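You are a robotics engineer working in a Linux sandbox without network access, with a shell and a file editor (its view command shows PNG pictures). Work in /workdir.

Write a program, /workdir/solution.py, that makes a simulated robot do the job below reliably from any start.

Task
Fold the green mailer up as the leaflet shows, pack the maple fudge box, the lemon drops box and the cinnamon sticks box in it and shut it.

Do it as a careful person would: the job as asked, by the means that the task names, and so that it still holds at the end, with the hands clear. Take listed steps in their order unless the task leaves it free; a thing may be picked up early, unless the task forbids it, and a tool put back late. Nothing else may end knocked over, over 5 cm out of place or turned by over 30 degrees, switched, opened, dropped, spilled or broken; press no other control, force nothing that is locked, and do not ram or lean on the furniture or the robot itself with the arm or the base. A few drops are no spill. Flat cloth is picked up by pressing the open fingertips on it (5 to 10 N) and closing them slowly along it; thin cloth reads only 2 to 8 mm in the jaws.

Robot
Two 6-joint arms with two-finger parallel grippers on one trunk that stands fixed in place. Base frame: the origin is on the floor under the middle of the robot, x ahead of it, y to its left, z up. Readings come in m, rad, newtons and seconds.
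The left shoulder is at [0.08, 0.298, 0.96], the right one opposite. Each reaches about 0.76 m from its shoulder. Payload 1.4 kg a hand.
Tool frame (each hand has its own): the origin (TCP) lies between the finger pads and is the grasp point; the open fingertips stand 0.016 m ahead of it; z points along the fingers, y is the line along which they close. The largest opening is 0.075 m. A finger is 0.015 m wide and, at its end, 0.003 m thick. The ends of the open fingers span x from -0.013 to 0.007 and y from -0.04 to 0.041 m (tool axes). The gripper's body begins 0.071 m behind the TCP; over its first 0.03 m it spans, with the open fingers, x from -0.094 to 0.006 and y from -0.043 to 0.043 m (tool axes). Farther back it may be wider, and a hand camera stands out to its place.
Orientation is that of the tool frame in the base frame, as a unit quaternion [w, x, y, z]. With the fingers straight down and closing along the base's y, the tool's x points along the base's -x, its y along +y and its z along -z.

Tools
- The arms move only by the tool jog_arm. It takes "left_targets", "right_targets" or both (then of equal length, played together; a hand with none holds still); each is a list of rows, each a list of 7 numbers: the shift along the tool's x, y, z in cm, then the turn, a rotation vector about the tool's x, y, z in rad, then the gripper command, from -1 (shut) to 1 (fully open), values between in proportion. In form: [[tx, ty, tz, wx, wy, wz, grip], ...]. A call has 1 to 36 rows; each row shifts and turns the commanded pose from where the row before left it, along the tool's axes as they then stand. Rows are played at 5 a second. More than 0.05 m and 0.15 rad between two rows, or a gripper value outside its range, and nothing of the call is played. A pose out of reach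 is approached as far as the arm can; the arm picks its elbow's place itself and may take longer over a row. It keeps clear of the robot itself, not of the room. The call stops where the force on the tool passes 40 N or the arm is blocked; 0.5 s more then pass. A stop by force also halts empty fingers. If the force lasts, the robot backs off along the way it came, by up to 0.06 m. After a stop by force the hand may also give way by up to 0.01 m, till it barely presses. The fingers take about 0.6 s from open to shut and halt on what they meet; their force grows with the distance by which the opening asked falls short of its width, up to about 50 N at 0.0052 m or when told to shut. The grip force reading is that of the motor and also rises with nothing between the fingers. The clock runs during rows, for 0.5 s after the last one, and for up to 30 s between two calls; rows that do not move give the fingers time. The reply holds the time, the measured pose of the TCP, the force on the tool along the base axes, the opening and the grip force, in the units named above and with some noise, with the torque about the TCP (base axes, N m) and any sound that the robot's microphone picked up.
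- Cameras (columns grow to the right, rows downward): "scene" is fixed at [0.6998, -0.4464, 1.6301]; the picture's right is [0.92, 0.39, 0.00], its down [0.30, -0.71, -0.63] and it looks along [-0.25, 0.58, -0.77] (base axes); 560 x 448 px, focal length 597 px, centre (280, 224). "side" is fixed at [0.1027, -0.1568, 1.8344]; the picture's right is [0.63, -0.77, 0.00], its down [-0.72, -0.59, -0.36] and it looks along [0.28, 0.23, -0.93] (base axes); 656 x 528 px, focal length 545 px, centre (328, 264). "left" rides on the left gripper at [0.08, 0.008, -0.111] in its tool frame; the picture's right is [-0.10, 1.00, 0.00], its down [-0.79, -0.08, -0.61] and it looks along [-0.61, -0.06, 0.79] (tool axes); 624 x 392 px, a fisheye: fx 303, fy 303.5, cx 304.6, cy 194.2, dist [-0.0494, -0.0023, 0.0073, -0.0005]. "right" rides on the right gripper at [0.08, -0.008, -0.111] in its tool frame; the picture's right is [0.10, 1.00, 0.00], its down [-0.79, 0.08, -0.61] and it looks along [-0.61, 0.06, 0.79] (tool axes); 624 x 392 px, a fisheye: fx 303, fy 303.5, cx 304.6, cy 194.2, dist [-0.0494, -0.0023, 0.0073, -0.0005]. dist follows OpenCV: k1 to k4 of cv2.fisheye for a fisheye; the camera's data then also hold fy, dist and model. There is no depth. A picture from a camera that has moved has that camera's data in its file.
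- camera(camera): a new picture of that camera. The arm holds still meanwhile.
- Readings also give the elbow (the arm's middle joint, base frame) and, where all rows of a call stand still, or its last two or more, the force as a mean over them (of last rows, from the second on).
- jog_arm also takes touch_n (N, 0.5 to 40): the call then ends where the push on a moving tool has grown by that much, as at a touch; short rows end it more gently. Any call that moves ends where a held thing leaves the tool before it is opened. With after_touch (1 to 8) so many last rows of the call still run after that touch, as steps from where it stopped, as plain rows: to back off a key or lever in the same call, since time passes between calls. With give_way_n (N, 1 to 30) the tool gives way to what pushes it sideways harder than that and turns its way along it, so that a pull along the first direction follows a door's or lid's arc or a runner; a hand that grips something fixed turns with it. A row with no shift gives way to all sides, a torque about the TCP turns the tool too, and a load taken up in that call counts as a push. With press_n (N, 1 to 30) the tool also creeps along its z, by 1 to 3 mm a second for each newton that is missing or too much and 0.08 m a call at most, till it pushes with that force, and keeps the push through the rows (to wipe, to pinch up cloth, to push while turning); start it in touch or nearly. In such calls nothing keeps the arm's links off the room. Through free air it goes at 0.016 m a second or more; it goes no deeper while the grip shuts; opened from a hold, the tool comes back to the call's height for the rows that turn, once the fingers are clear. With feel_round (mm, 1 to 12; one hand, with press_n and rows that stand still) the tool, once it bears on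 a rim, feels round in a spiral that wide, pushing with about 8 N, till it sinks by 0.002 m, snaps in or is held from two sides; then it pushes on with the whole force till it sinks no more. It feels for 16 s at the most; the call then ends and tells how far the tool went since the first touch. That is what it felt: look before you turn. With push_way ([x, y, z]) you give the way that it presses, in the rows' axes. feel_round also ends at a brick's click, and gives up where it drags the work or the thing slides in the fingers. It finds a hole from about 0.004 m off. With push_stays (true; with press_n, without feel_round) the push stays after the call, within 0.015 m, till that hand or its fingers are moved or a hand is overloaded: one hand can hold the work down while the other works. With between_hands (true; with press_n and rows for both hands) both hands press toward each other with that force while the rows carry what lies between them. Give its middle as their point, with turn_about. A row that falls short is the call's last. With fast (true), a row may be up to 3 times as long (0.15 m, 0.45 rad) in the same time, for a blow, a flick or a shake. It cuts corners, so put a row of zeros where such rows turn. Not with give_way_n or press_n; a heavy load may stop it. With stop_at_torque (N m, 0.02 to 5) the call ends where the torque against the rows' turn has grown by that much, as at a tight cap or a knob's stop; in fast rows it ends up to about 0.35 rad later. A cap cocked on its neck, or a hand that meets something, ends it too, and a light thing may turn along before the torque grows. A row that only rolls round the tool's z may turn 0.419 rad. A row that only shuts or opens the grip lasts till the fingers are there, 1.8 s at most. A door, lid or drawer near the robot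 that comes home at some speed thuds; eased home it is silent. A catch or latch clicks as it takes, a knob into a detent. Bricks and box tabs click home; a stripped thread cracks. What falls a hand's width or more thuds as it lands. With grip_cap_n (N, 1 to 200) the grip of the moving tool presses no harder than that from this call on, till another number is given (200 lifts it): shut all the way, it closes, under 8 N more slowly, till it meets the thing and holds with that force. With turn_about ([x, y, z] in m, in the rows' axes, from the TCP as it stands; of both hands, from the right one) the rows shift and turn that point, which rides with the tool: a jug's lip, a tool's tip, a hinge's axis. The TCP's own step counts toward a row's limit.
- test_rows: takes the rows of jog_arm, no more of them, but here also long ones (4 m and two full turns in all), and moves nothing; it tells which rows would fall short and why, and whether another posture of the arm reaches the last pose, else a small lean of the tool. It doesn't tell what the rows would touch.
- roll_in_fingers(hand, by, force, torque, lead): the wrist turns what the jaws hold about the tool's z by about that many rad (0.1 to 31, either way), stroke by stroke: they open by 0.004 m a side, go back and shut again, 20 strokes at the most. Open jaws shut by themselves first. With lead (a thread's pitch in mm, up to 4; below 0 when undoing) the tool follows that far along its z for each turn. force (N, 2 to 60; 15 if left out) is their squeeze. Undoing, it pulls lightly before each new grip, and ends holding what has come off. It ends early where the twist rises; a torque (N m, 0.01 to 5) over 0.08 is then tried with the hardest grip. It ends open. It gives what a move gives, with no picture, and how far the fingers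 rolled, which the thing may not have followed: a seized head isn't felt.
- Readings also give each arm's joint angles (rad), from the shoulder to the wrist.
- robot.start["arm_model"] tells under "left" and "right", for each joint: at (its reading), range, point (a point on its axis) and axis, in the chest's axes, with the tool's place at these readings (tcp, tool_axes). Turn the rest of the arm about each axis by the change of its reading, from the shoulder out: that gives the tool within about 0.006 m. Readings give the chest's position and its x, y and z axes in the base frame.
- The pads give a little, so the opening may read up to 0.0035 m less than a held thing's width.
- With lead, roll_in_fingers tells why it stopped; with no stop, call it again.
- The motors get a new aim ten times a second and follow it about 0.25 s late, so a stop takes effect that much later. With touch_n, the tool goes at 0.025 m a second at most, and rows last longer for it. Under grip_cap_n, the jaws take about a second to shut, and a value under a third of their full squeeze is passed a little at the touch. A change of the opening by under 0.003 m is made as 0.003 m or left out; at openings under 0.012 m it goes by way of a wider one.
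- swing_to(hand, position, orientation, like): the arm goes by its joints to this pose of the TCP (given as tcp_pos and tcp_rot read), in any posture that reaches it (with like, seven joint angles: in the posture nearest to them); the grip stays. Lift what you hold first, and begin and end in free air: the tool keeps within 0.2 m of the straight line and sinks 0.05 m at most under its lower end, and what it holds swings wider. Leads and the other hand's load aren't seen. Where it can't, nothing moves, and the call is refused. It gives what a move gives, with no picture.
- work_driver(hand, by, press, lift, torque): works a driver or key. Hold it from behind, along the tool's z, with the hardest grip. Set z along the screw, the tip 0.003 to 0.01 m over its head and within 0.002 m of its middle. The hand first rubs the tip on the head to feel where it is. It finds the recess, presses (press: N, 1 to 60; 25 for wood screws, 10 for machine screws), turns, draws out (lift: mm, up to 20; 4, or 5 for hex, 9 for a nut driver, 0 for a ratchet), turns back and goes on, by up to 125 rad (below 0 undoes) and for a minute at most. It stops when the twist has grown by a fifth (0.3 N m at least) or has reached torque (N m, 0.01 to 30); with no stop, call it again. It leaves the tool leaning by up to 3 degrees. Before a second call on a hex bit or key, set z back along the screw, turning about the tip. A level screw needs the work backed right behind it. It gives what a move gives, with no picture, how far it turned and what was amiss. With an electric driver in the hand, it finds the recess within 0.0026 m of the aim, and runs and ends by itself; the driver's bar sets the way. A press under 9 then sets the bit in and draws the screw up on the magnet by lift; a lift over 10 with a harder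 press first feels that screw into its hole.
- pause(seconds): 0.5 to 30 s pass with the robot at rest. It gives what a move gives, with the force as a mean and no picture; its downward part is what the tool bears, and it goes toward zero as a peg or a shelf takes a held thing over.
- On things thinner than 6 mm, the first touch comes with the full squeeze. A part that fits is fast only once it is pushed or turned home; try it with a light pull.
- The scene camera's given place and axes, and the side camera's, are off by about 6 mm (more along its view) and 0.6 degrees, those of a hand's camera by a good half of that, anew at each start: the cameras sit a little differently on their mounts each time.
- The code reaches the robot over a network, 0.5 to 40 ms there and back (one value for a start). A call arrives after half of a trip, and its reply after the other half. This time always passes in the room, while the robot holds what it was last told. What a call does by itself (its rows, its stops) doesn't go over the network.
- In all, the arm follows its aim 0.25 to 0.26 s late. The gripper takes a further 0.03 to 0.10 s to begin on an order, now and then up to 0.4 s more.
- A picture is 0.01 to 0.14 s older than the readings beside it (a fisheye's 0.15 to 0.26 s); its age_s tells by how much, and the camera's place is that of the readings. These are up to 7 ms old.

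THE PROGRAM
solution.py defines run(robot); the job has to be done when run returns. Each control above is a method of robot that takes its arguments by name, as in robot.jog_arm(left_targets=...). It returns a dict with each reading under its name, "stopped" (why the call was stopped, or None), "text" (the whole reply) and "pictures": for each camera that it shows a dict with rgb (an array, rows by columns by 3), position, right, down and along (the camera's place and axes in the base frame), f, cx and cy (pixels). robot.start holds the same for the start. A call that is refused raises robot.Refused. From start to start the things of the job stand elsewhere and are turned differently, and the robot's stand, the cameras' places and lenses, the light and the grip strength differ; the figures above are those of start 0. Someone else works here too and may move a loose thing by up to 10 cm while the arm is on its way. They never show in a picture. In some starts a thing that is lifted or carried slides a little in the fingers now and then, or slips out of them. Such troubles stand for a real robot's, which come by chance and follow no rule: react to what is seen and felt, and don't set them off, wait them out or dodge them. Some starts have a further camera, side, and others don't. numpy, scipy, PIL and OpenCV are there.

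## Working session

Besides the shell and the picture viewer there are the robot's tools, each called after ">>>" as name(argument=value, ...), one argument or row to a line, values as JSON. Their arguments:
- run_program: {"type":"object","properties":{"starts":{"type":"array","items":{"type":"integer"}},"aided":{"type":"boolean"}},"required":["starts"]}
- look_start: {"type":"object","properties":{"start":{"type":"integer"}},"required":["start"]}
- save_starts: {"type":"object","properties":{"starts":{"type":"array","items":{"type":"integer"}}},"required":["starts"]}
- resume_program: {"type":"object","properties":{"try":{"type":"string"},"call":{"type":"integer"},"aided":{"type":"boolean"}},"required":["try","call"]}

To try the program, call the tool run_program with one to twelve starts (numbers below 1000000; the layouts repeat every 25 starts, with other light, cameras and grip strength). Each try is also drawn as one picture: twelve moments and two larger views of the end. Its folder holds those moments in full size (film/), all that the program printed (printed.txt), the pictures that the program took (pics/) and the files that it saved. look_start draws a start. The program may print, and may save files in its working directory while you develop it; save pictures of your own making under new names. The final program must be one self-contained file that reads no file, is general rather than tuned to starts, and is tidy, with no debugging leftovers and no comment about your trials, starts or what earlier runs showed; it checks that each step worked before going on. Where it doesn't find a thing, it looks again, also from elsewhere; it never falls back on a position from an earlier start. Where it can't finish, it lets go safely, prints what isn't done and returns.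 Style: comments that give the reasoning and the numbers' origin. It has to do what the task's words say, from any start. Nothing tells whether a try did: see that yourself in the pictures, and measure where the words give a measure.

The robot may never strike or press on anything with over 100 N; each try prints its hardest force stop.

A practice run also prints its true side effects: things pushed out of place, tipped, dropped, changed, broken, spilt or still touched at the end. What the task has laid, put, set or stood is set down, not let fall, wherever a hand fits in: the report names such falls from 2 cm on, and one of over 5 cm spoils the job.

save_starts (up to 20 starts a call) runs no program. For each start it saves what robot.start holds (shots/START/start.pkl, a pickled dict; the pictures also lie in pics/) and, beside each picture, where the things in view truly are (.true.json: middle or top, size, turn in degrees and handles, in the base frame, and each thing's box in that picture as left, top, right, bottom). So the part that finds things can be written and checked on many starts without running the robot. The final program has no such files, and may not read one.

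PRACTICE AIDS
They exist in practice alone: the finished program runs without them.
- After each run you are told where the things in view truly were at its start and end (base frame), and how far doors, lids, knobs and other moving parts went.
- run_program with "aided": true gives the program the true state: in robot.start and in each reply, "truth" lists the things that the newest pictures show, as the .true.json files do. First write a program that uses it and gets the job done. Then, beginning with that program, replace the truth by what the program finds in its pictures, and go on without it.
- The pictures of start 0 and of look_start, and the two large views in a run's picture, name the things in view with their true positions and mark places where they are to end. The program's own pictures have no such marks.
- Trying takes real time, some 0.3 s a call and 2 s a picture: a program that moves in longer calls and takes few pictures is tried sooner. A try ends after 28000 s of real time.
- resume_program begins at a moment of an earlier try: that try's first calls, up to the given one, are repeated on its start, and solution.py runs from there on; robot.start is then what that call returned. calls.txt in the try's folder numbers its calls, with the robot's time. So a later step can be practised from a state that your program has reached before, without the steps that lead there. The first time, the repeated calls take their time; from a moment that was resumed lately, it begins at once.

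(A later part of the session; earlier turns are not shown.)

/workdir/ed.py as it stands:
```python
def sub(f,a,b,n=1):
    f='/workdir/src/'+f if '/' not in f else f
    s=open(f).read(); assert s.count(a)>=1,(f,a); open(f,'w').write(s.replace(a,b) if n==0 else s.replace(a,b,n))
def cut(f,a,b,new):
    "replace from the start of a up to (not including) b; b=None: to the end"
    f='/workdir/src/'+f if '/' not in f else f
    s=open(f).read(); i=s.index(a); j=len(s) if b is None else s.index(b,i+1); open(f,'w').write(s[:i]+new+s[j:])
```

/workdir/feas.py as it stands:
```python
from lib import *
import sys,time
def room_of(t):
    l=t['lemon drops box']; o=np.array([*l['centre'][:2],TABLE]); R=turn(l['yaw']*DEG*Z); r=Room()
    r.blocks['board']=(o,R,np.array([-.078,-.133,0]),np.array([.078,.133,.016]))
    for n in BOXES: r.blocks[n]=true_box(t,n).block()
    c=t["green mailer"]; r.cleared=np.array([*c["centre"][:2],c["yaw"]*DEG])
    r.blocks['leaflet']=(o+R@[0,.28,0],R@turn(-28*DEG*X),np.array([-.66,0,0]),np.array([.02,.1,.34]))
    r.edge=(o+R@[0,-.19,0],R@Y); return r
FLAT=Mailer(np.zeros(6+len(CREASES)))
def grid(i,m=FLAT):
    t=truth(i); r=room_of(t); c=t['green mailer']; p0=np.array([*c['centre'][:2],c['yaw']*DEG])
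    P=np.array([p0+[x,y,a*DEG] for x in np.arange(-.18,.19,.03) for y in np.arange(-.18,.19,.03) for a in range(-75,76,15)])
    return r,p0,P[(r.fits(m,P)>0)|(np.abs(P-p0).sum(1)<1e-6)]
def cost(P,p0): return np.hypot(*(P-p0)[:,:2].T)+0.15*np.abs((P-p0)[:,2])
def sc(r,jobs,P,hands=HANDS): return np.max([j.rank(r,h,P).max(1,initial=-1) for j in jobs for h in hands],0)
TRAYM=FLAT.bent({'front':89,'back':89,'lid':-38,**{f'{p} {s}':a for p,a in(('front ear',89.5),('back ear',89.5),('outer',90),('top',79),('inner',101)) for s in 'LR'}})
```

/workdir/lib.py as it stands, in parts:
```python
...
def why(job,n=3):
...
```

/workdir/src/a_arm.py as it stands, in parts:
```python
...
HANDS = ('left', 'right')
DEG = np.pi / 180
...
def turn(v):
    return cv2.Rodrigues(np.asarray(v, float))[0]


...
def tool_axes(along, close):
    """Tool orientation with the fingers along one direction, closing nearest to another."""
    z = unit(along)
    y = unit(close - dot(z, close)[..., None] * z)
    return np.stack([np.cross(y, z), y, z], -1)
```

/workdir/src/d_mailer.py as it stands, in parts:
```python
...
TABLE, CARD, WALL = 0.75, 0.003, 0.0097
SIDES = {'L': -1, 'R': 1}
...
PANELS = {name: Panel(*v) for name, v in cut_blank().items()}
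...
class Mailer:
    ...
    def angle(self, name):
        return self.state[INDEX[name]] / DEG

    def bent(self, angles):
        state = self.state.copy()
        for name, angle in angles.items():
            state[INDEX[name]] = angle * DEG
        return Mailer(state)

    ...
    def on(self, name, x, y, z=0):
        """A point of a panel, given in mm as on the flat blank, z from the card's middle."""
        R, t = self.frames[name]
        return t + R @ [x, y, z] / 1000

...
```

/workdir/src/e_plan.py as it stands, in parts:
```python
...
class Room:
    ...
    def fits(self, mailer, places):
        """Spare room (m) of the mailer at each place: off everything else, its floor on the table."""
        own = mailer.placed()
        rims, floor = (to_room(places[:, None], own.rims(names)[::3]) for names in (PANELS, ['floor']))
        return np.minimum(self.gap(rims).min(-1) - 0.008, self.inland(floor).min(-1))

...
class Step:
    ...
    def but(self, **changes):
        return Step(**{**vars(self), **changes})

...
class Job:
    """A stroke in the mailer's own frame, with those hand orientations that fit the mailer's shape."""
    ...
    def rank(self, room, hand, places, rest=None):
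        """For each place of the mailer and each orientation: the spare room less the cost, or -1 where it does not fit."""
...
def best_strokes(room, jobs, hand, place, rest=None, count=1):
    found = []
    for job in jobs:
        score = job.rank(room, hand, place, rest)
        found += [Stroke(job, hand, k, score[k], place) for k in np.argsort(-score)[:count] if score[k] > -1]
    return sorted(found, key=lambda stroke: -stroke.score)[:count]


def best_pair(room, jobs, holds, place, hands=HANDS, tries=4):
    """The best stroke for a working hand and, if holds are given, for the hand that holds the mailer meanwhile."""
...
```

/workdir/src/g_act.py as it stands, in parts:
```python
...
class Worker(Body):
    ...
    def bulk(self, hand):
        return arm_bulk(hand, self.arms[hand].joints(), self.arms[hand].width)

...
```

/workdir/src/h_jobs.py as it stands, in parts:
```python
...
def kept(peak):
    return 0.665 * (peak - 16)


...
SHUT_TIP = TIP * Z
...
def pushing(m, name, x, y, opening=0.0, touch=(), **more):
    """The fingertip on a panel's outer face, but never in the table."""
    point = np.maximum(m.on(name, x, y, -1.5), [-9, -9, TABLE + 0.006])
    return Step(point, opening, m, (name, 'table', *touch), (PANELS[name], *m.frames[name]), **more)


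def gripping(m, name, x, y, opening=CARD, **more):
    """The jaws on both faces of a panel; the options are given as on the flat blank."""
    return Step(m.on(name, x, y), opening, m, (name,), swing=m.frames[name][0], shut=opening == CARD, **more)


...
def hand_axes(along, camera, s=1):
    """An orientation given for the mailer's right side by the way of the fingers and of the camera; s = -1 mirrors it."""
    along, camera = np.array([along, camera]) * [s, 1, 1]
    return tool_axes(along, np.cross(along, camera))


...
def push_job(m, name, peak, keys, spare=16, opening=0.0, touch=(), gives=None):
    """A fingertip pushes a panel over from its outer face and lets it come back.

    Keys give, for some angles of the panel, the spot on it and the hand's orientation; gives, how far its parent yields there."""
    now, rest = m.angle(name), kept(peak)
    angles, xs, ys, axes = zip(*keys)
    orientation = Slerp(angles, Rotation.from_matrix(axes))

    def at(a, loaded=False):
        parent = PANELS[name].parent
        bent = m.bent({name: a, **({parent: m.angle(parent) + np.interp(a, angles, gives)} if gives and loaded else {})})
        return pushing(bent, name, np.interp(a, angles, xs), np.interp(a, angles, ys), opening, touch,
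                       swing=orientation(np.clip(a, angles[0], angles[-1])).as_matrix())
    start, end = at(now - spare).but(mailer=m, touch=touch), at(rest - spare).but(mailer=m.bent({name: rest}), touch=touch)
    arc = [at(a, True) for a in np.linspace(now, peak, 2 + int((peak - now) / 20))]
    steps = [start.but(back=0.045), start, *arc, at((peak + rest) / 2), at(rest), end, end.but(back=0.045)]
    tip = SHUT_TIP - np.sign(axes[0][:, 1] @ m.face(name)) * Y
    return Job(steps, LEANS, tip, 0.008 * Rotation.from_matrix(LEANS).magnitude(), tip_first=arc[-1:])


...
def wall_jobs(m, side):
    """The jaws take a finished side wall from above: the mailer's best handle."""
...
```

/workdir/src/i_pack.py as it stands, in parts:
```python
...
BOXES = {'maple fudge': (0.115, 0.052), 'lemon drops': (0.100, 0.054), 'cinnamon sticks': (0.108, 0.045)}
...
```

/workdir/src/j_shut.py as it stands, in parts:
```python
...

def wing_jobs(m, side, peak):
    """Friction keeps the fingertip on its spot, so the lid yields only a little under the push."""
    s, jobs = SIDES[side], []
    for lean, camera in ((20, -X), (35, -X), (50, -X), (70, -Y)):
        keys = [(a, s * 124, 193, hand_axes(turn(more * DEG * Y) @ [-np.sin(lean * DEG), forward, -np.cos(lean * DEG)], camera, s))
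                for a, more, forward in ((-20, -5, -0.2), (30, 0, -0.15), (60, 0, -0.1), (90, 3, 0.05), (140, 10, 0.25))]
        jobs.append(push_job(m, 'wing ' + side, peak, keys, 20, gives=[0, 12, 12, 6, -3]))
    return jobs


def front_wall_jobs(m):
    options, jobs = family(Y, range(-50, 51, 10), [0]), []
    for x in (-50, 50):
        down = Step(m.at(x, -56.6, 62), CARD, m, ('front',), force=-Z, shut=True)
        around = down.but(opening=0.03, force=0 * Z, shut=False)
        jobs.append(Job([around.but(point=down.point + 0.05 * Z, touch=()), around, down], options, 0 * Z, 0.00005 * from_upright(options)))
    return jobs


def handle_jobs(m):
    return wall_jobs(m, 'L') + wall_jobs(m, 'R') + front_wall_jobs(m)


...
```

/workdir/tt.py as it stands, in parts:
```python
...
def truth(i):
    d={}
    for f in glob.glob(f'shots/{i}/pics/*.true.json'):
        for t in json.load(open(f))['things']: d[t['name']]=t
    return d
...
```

View /workdir/runs/053_start8/film.png

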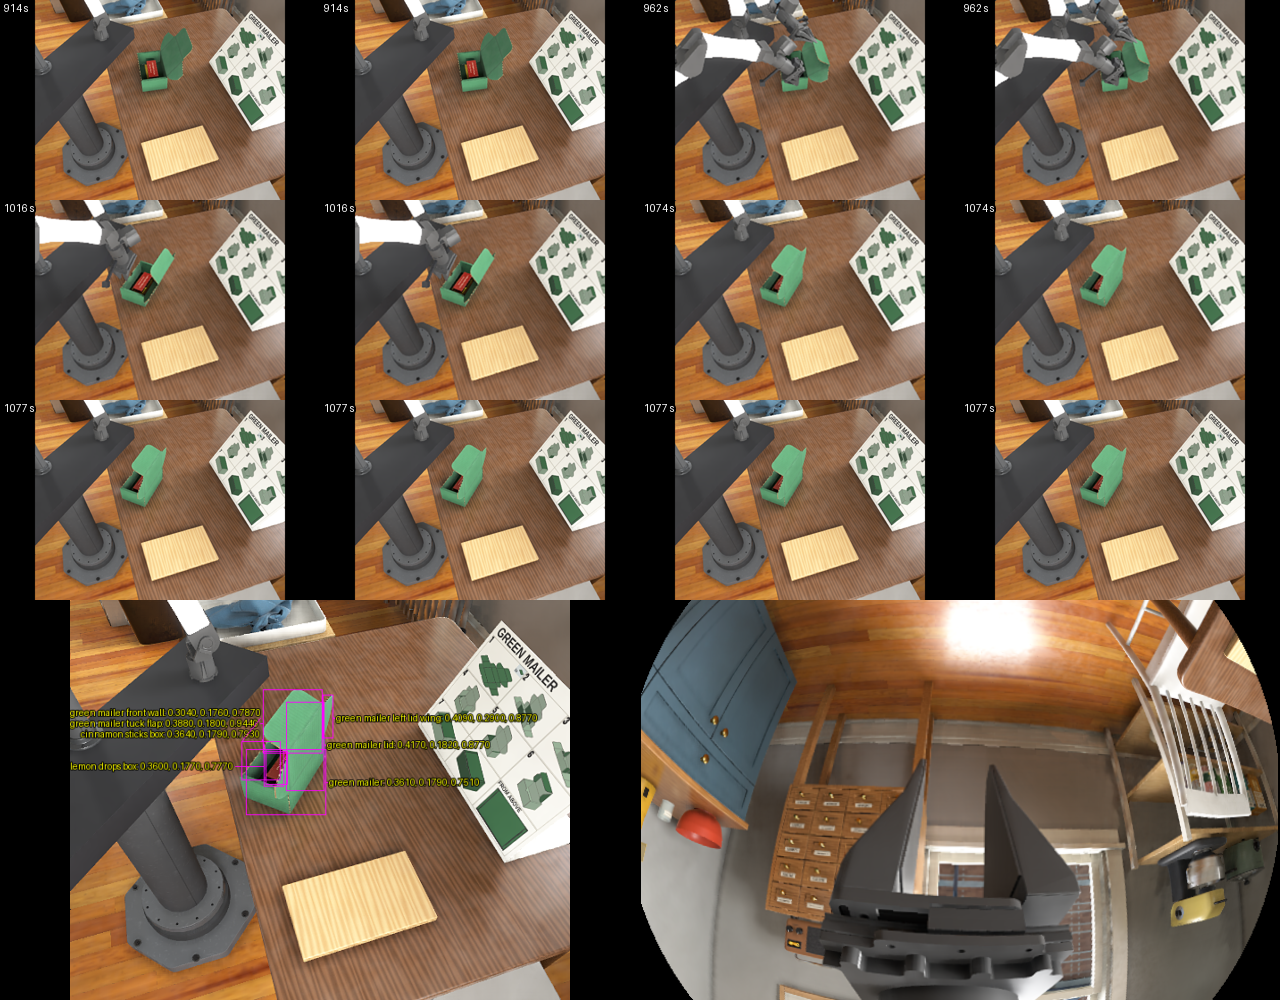

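```bash
cd /workdir
cat > t2.py <<'EOF'
from feas import *
def wing_try(m,sd,peak,l1,be,t0):
    now=m.angle('lid'); s=SIDES[sd]; n='wing '+sd
    x=s*np.interp(be,[0,45,90],[129,128,125]); y=np.interp(be,[-30,0,45,90],[185,193,198,201])
    at=lambda a,l,o=CARD:gripping(m.bent({n:a,'lid':l}),n,x,y,o)
    start=at(t0,now,0.06).but(point=m.on(n,x,y),mailer=m); arc=[at(a,np.interp(a,[t0,peak],[now,l1])) for a in np.linspace(t0,peak,6)]
    end=at(kept(peak),now,0.05)
    O=np.array([tool_axes(turn(s*be*DEG*Z)@(-s*X),w*Z) for w in (1,-1)])
    return Job([start.but(back=0.04,touch=()),start,*arc,end,end.but(back=0.04)],O,0*Z)
i=int(sys.argv[1]); r=room_of(truth(i)); [r.blocks.pop(n) for n in BOXES]
for tuck in (0,69):
  m=TRAYM.bent({'tuck':tuck,'lid':-32}); W=handle_jobs(m)
  J={(sd,be,l1):wing_try(m,sd,118,l1,be,30) for sd in 'LR' for be in range(-15,91,15) for l1 in (-10,-45)}
  print('tuck',tuck,{k[1:]:len(j.options) for k,j in J.items() if k[0]=='L' and len(j.options)})
  for P in eval(sys.argv[2]):
    P=np.array([*P[:2],P[2]*DEG]); out=''
    for (sd,be,l1),j in J.items():
        for h in HANDS:
            v=j.rank(r,h,P).max(initial=-1)
            if v>0: hv=best_pair(r,[j],W,P,[h])[0]; out+=f' {sd}{h[0]}{be}/{l1}:{v*1000:.0f}'+(f'H{hv*1000:.0f}' if hv>-1 else '')
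    print(P.round(2),out,flush=True)
EOF
python t2.py 8 "[(.36,.18,-87),(.36,.27,-54),(.33,.3,-90),(.36,.12,-60),(.38,.2,-110)]"
```

```text
tuck 0 {(-15, -45): 2, (0, -10): 1, (0, -45): 2, (15, -10): 2, (15, -45): 2, (30, -10): 2, (30, -45): 2, (45, -10): 1, (45, -45): 1, (60, -10): 1, (60, -45): 1, (75, -10): 1, (75, -45): 1}
[0.36 0.18 -1.52]  Ll0/-10:4 Ll0/-45:12 Ll15/-10:12 Ll15/-45:12 Ll30/-10:12 Ll30/-45:12
[0.36 0.27 -0.94]  Ll0/-45:12 Ll15/-10:12 Ll15/-45:12 Ll30/-10:12 Ll30/-45:12
[0.33 0.3 -1.57] 
[0.36 0.12 -1.05]  Ll0/-45:12 Ll15/-10:0 Ll15/-45:12 Ll30/-10:12 Ll30/-45:12 Rr-15/-45:12 Rr0/-10:4 Rr0/-45:12
[0.38 0.2 -1.92] 
tuck 69 {(-15, -45): 2, (0, -10): 1, (0, -45): 2, (15, -10): 1, (15, -45): 1, (30, -10): 1, (30, -45): 1, (45, -10): 1, (45, -45): 1}
[0.36 0.18 -1.52]  Ll0/-10:2 Ll0/-45:2
[0.36 0.27 -0.94]  Ll0/-45:2
[0.33 0.3 -1.57] 
[0.36 0.12 -1.05]  Ll0/-45:2 Rr-15/-45:12 Rr0/-10:2 Rr0/-45:2
[0.38 0.2 -1.92] 
```

```bash
cd /workdir; python - <<'EOF'
from ed import *
cut('j_shut.py',"def wing_jobs","def front_wall_jobs",'''def wing_jobs(m, side, peak):
    """Pushed near its lower outer corner, a wing folds sooner than the lid, once that has come upright."""
    s, jobs, upright = SIDES[side], [], -m.angle('lid')
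    for lean, camera in itertools.product((55, 72), (Z, Z - Y, -Y, Z + Y)):
        keys = [(a, s * 130, 187, hand_axes([-np.sin(lean * DEG), forward, -np.cos(lean * DEG)], camera, s))
                for a, forward in ((0, -0.25), (14, -0.2), (50, -0.1), (90, 0.05), (140, 0.3))]
        jobs.append(push_job(m, 'wing ' + side, peak, keys, 20, gives=upright + np.array([-upright, 0, 4, 0, -8])))
    return jobs


''')
cut('h_jobs.py',"    def at(a, loaded=False):","    tip = SHUT_TIP - np.sign",'''    def shape(a, yielded):
        parent = PANELS[name].parent
        return m.bent({name: a, parent: m.angle(parent) + (0 if gives is None else np.interp(yielded, angles, gives))})

    def at(a, yielded=-90):
        return pushing(shape(a, yielded), name, np.interp(a, angles, xs), np.interp(a, angles, ys), opening, touch,
                       swing=orientation(np.clip(a, angles[0], angles[-1])).as_matrix())
    start, end = at(now - spare).but(mailer=m, touch=touch), at(rest - spare, rest).but(mailer=shape(rest, rest), touch=touch)
    arc = [at(a, a) for a in np.linspace(now, peak, 2 + int((peak - now) / 20))]
    steps = [start.but(back=0.045), start, *arc, at((peak + rest) / 2, rest), at(rest, rest), end, end.but(back=0.045)]
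''')
EOF
cat > t2.py <<'EOF'
from feas import *
i=int(sys.argv[1]); r=room_of(truth(i)); [r.blocks.pop(n) for n in BOXES]
M=TRAYM.bent({'tuck':69,'lid':int(sys.argv[3])}); W={sd:wing_jobs(M,sd,140) for sd in 'LR'}; print([len(j.options) for j in W['L']])
H={'L':wall_jobs(M,'L'),'R':wall_jobs(M,'R'),'F':front_wall_jobs(M)}
f=lambda v:f'{v*1000:3.0f}' if v>-1 else '  -'
for yaw in (-100,-85,-70,-55):
  print('yaw',yaw)
  for x in (.34,.38,.42):
    row=''
    for y in eval(sys.argv[2]):
        P=np.array([x,y,yaw*DEG])
        if r.fits(M,P[None])[0]<0: row+='                    . |'; continue
        row+=' '.join(''.join(f(best_pair(r,W[sd],H.get(h),P,[hand],2)[0]) for h in (None,o,'F')) for sd,o,hand in (('L','R','left'),('R','L','right')))+'   |'
    print(x,row,flush=True)
EOF
python t2.py 8 "(.1,.15,.2,.25)" -2
```

```text
[27, 27, 24, 27, 26, 27, 27, 27]
yaw -100
0.34                     . |                    . |  -  -  -  10  -  -   |  -  -  -  10  -  -   |
0.38                     . |  -  -  -  10  -  -   |  -  -  -  10  -  -   |  -  -  -  10  -  -   |
0.42   -  -  -  11  -  -   |  -  -  -  11  -  -   |  -  -  -  10  -  -   |  -  -  -  10  -  -   |
yaw -85
0.34                     . |  4  -  -  10  -  -   |  -  -  -  11  -  -   |  -  -  -  10  -  -   |
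0.38                     . |  -  -  -  10  -  -   |  -  -  -  10  -  -   |  -  -  -  10  -  -   |
0.42   -  -  -  10  -  -   |  -  -  -  10  -  -   |  -  -  -   9  -  -   |  -  -  -   9  -  -   |
yaw -70
0.34                     . | 10  -  -   -  -  -   |  9  -  -   -  -  -   | -2  -  -   -  -  -   |
0.38  11  -  -   -  -  -   | 10  -  -   -  -  -   |  9  -  -   -  -  -   |  -  -  -   -  -  -   |
0.42  10  -  -   -  -  -   | 10  -  -   -  -  -   |  5  -  -   -  -  -   |  -  -  -   -  -  -   |
yaw -55
0.34                     . |  8  -  -   -  -  -   |  9  -  -   -  -  -   |  8  -  -   -  -  -   |
0.38  11  -  -   -  -  -   | 11  -  -   -  -  -   | 10  -  -   -  -  -   | 10  -  -   -  -  -   |
0.42  11  -  -   -  -  -   | 11  -  -   -  -  -   | 10  -  -   -  -  -   | 10  -  -   -  -  -   |
```

```bash
cd /workdir; cat > t2.py <<'EOF'
from feas import *
r=room_of(truth(8)); [r.blocks.pop(n) for n in BOXES]
M=TRAYM.bent({'tuck':69,'lid':-2}); P=np.array([.38,.2,-85*DEG]); S=best_strokes(r,wing_jobs(M,'R',140),'right',P)[0]
for j in wall_jobs(M,'L')+front_wall_jobs(M):
    print(j.steps[-1].point,[(tuple(o[:2,2].round(1)),tuple(o[:2,0].round(1)),round(v*1000),round(u*1000)) for o,v,u in zip(j.options,j.rank(r,'left',P),j.rank(r,'left',P,S.bulk()))])
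why(front_wall_jobs(M)[0]); why(wall_jobs(M,'L')[2])
EOF
python t2.py | sed 's/np.float64//g'
```

```text
[-0.09 0 0.8] []
[-0.09 -0.025 0.8] []
[-0.09 -0.04 0.8] []
[-0.05 -0.0566 0.812] [(((0.8), (0.0)), ((-0.6), (0.0)), -1, -1000), (((0.6), (0.0)), ((-0.8), (0.0)), 0, -1000), (((0.5), (0.0)), ((-0.9), (0.0)), -1000, -1000), (((0.3), (0.0)), ((-0.9), (0.0)), -1000, -1000), (((0.2), (0.0)), ((-1.0), (0.0)), -1000, -1000), (((0.0), (0.0)), ((-1.0), (0.0)), -1000, -1000), (((-0.2), (0.0)), ((-1.0), (0.0)), -1000, -1000), (((-0.3), (0.0)), ((-0.9), (0.0)), -1000, -1000), (((0.0), (0.0)), ((1.0), (0.0)), -1000, -1000), (((-0.2), (0.0)), ((1.0), (0.0)), -1000, -1000), (((-0.3), (0.0)), ((0.9), (0.0)), -1000, -1000), (((-0.5), (0.0)), ((0.9), (0.0)), -1000, -1000)]
[0.05 -0.0566 0.812] [(((0.5), (0.0)), ((-0.9), (0.0)), -1000, -1000), (((0.3), (0.0)), ((-0.9), (0.0)), -1000, -1000), (((0.2), (0.0)), ((-1.0), (0.0)), 7, -1000), (((0.0), (0.0)), ((-1.0), (0.0)), 3, -1000), (((0.3), (0.0)), ((0.9), (0.0)), -1000, -1000), (((0.2), (0.0)), ((1.0), (0.0)), -1000, -1000), (((0.0), (0.0)), ((1.0), (0.0)), -1000, -1000), (((-0.2), (0.0)), ((1.0), (0.0)), -1000, -1000), (((-0.3), (0.0)), ((0.9), (0.0)), -1000, -1000), (((-0.5), (0.0)), ((0.9), (0.0)), -1000, -1000), (((-0.6), (0.0)), ((0.8), (0.0)), -1000, -1000), (((-0.8), (0.0)), ((0.6), (0.0)), -1000, -1000)]
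best per step [17 25 13]
 z [0 0 -1] x [-1 0 0] [13 25 13]
    {'front': -1} table 46 130
 z [-0.17 0 -0.98] x [-0.98 0 0.17] [14 25 13]
    {'front': -1} table 45 115
 z [-0.34 0 -0.94] x [0.94 0 -0.34] [12 15 13]
    {} table 95 169
best per step [15 2 2]
 z [0 0.64 -0.77] x [0 0.77 0.64] [14 -5 -5]
    {'front': -5} table 31 47
 z [0 0.5 -0.87] x [0 0.87 0.5] [14 -6 -4]
    {'front': -6} table 34 67
 z [0 0.17 -0.98] x [0 0.98 0.17] [13 -6 -3]
    {'front': -6, 'tuck ball17': 2} table 33 103
```

```bash
cd /workdir; sed -i 's/M=TRAYM.bent({.tuck.:69,.lid.:-2}).*//' t2.py; cat > t2.py <<'EOF'
from feas import *
i=int(sys.argv[1]); r=room_of(truth(i)); [r.blocks.pop(n) for n in BOXES]
MR=TRAYM.bent({'lid':-38}); ML=TRAYM.bent({'lid':-5,'wing R':88}); MT=TRAYM.bent({'lid':-5,'wing R':88,'wing L':88})
def tuck_jobs(m, peak):
    jobs, now = [], m.angle('lid')
    for across, first, lean in itertools.product((-55,-45, -30,-15,0,15, 30, 45,55), (0, 30),(-45,-65)):
        x, y = 0.7*across, 286
        def at(a, lid, opening=CARD):
            return gripping(m.bent({'tuck': a, 'lid': lid}), 'tuck', x, y, opening)
        start, end = at(first, now, 0.06).but(point=m.on('tuck', x, y), mailer=m), at(kept(peak), -kept(-lean), 0.05)
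        arc = [at(a, np.interp(a, [first, peak], [now, lean])) for a in np.linspace(first, peak, 7)]
        steps = [start.but(back=0.045, touch=()), start, start.but(opening=CARD, shut=True), *arc,
                 at((peak + kept(peak)) / 2, (lean - kept(-lean)) / 2), end.but(opening=CARD, shut=True), end, end.but(back=0.045)]
        options = np.array([tool_axes(turn(-across * DEG * Z) @ -Y, way * Z) for way in (1, -1)])
        jobs.append(Job(steps, options, 0 * Z, 0.00005 * first)); jobs[-1].tag=(across,first,lean)
    return jobs
W=[(wing_jobs(MR,'R',140),handle_jobs(MR),['right']),(wing_jobs(ML,'L',140),handle_jobs(ML),['left']),(tuck_jobs(MT,116),handle_jobs(MT),HANDS)]
print([(j.tag,len(j.options)) for j in W[2][0] if j.tag[1:]==(0,-45)])
f=lambda v:f'{v*1000:3.0f}' if v>-1 else '  -'
for yaw in (-100,-85,-70,-55,-40):
  print('yaw',yaw)
  for x in (.34,.38,.42):
    row=''
    for y in eval(sys.argv[2]):
        P=np.array([x,y,yaw*DEG])
        if r.fits(MR,P[None])[0]<0: row+='                     . |'; continue
        row+=' '.join(''.join(f(best_pair(r,J,h,P,hands,2)[0]) for h in (None,H)) for J,H,hands in W)+'   |'
    print(x,row,flush=True)
EOF
python t2.py 8 "(.1,.15,.2,.25)"
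```

```text
[((-55, 0, -45), 0), ((-45, 0, -45), 1), ((-30, 0, -45), 1), ((-15, 0, -45), 1), ((0, 0, -45), 2), ((15, 0, -45), 1), ((30, 0, -45), 1), ((45, 0, -45), 1), ((55, 0, -45), 0)]
yaw -100
0.34                      . |                     . | 10  9   -  -   9  -   | 10  9   -  -   9  -   |
0.38                      . | 10 10   -  -   9  -   | 10  9   -  -   9 -0   | 10  9   -  -   9  -   |
0.42  11 10   -  -   9  -   | 11 10   -  -   9  -   | 10 10   -  -   9 -0   | 10  9   -  -   9  -   |
yaw -85
0.34                      . | 10  5   3 -0   9  -   | 10 10   -  -   9  -   | 10 10   -  -   9 -0   |
0.38                      . | 10  9   -  -   9  -   |  9  9   -  -   9 -0   |  9  9   -  -   9  -   |
0.42   -  -   -  -   9  -   |  -  -   -  -   9 -0   |  -  -   -  -   9 -0   |  -  -   -  -   9  -   |
yaw -70
0.34                      . |  -  -  10  5  12  -   |  -  -   9  7   9 -1   |  -  -  -3 -3   9  -   |
0.38   -  -  11  3  12  -   |  -  -  10  2  12 -0   |  -  -   9 -0   9  -   |  -  -   -  -   9  -   |
0.42   -  -  10  2   9  -   |  -  -  10 -0   9  -   |  -  -   4 -0   9  -   |  -  -   -  -   9  -   |
yaw -55
0.34                      . |  -  -   9 -0  12  -   |  -  -   9 -0  12  -   |  -  -  10 -0  12  -   |
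0.38   -  -  11 -0  12  -   |  -  -  11 -0  12  -   |  -  -  10 -0  12  -   |  -  -  10  -  12  -   |
0.42   -  -  11 -0  12  -   |  -  -  11 -0  12  -   |  -  -  10  -  12  -   |  -  -  10  -   9  -   |
yaw -40
0.34   -  -   1 -0  12  -   |  -  -   2 -0  12  -   |  -  -   8 -0  12  -   |  -  -   9  -  12  -   |
0.38   -  -   9 -0  12  -   |  -  -   8 -1  12  -   |  -  -   9  -  12  -   |  -  -  11  -  12  -   |
0.42   -  -   9  -  12  -   |  -  -   9  -  12  -   |  -  -  11  -  12  -   |  -  -  11  -  12  -   |
```

```bash
cd /workdir && wc -l src/*.py && cat mk.sh
```

```text
   109 src/a_arm.py
   172 src/b_move.py
    47 src/c_shape.py
   114 src/d_mailer.py
   133 src/dbg.py
    15 src/e12.py
    12 src/e13.py
    12 src/e14.py
    19 src/e15.py
    18 src/e16.py
    42 src/e17.py
    19 src/e18.py
    28 src/e19.py
    17 src/e20.py
     5 src/e21.py
    13 src/e22.py
    10 src/e23.py
    15 src/e24.py
    11 src/e25.py
     6 src/e26.py
     8 src/e27.py
     9 src/e28.py
    14 src/e29.py
     6 src/e30.py
     7 src/e31.py
   313 src/e_plan.py
   296 src/f_see.py
   385 src/g_act.py
   201 src/h_jobs.py
    73 src/i_pack.py
    52 src/j_shut.py
  2181 total
# usage: mk.sh exp.py [run ckptname]
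cd /workdir; cat src/[a-w]_*.py src/dbg.py $1 > solution.py
if [ -n "$2" ]; then echo "CK='$(base64 -w0 runs/$(printf %03d $2)_*/ck_$3.pkl)'" >> solution.py; fi
python -c "import ast;ast.parse(open('solution.py').read())"
```

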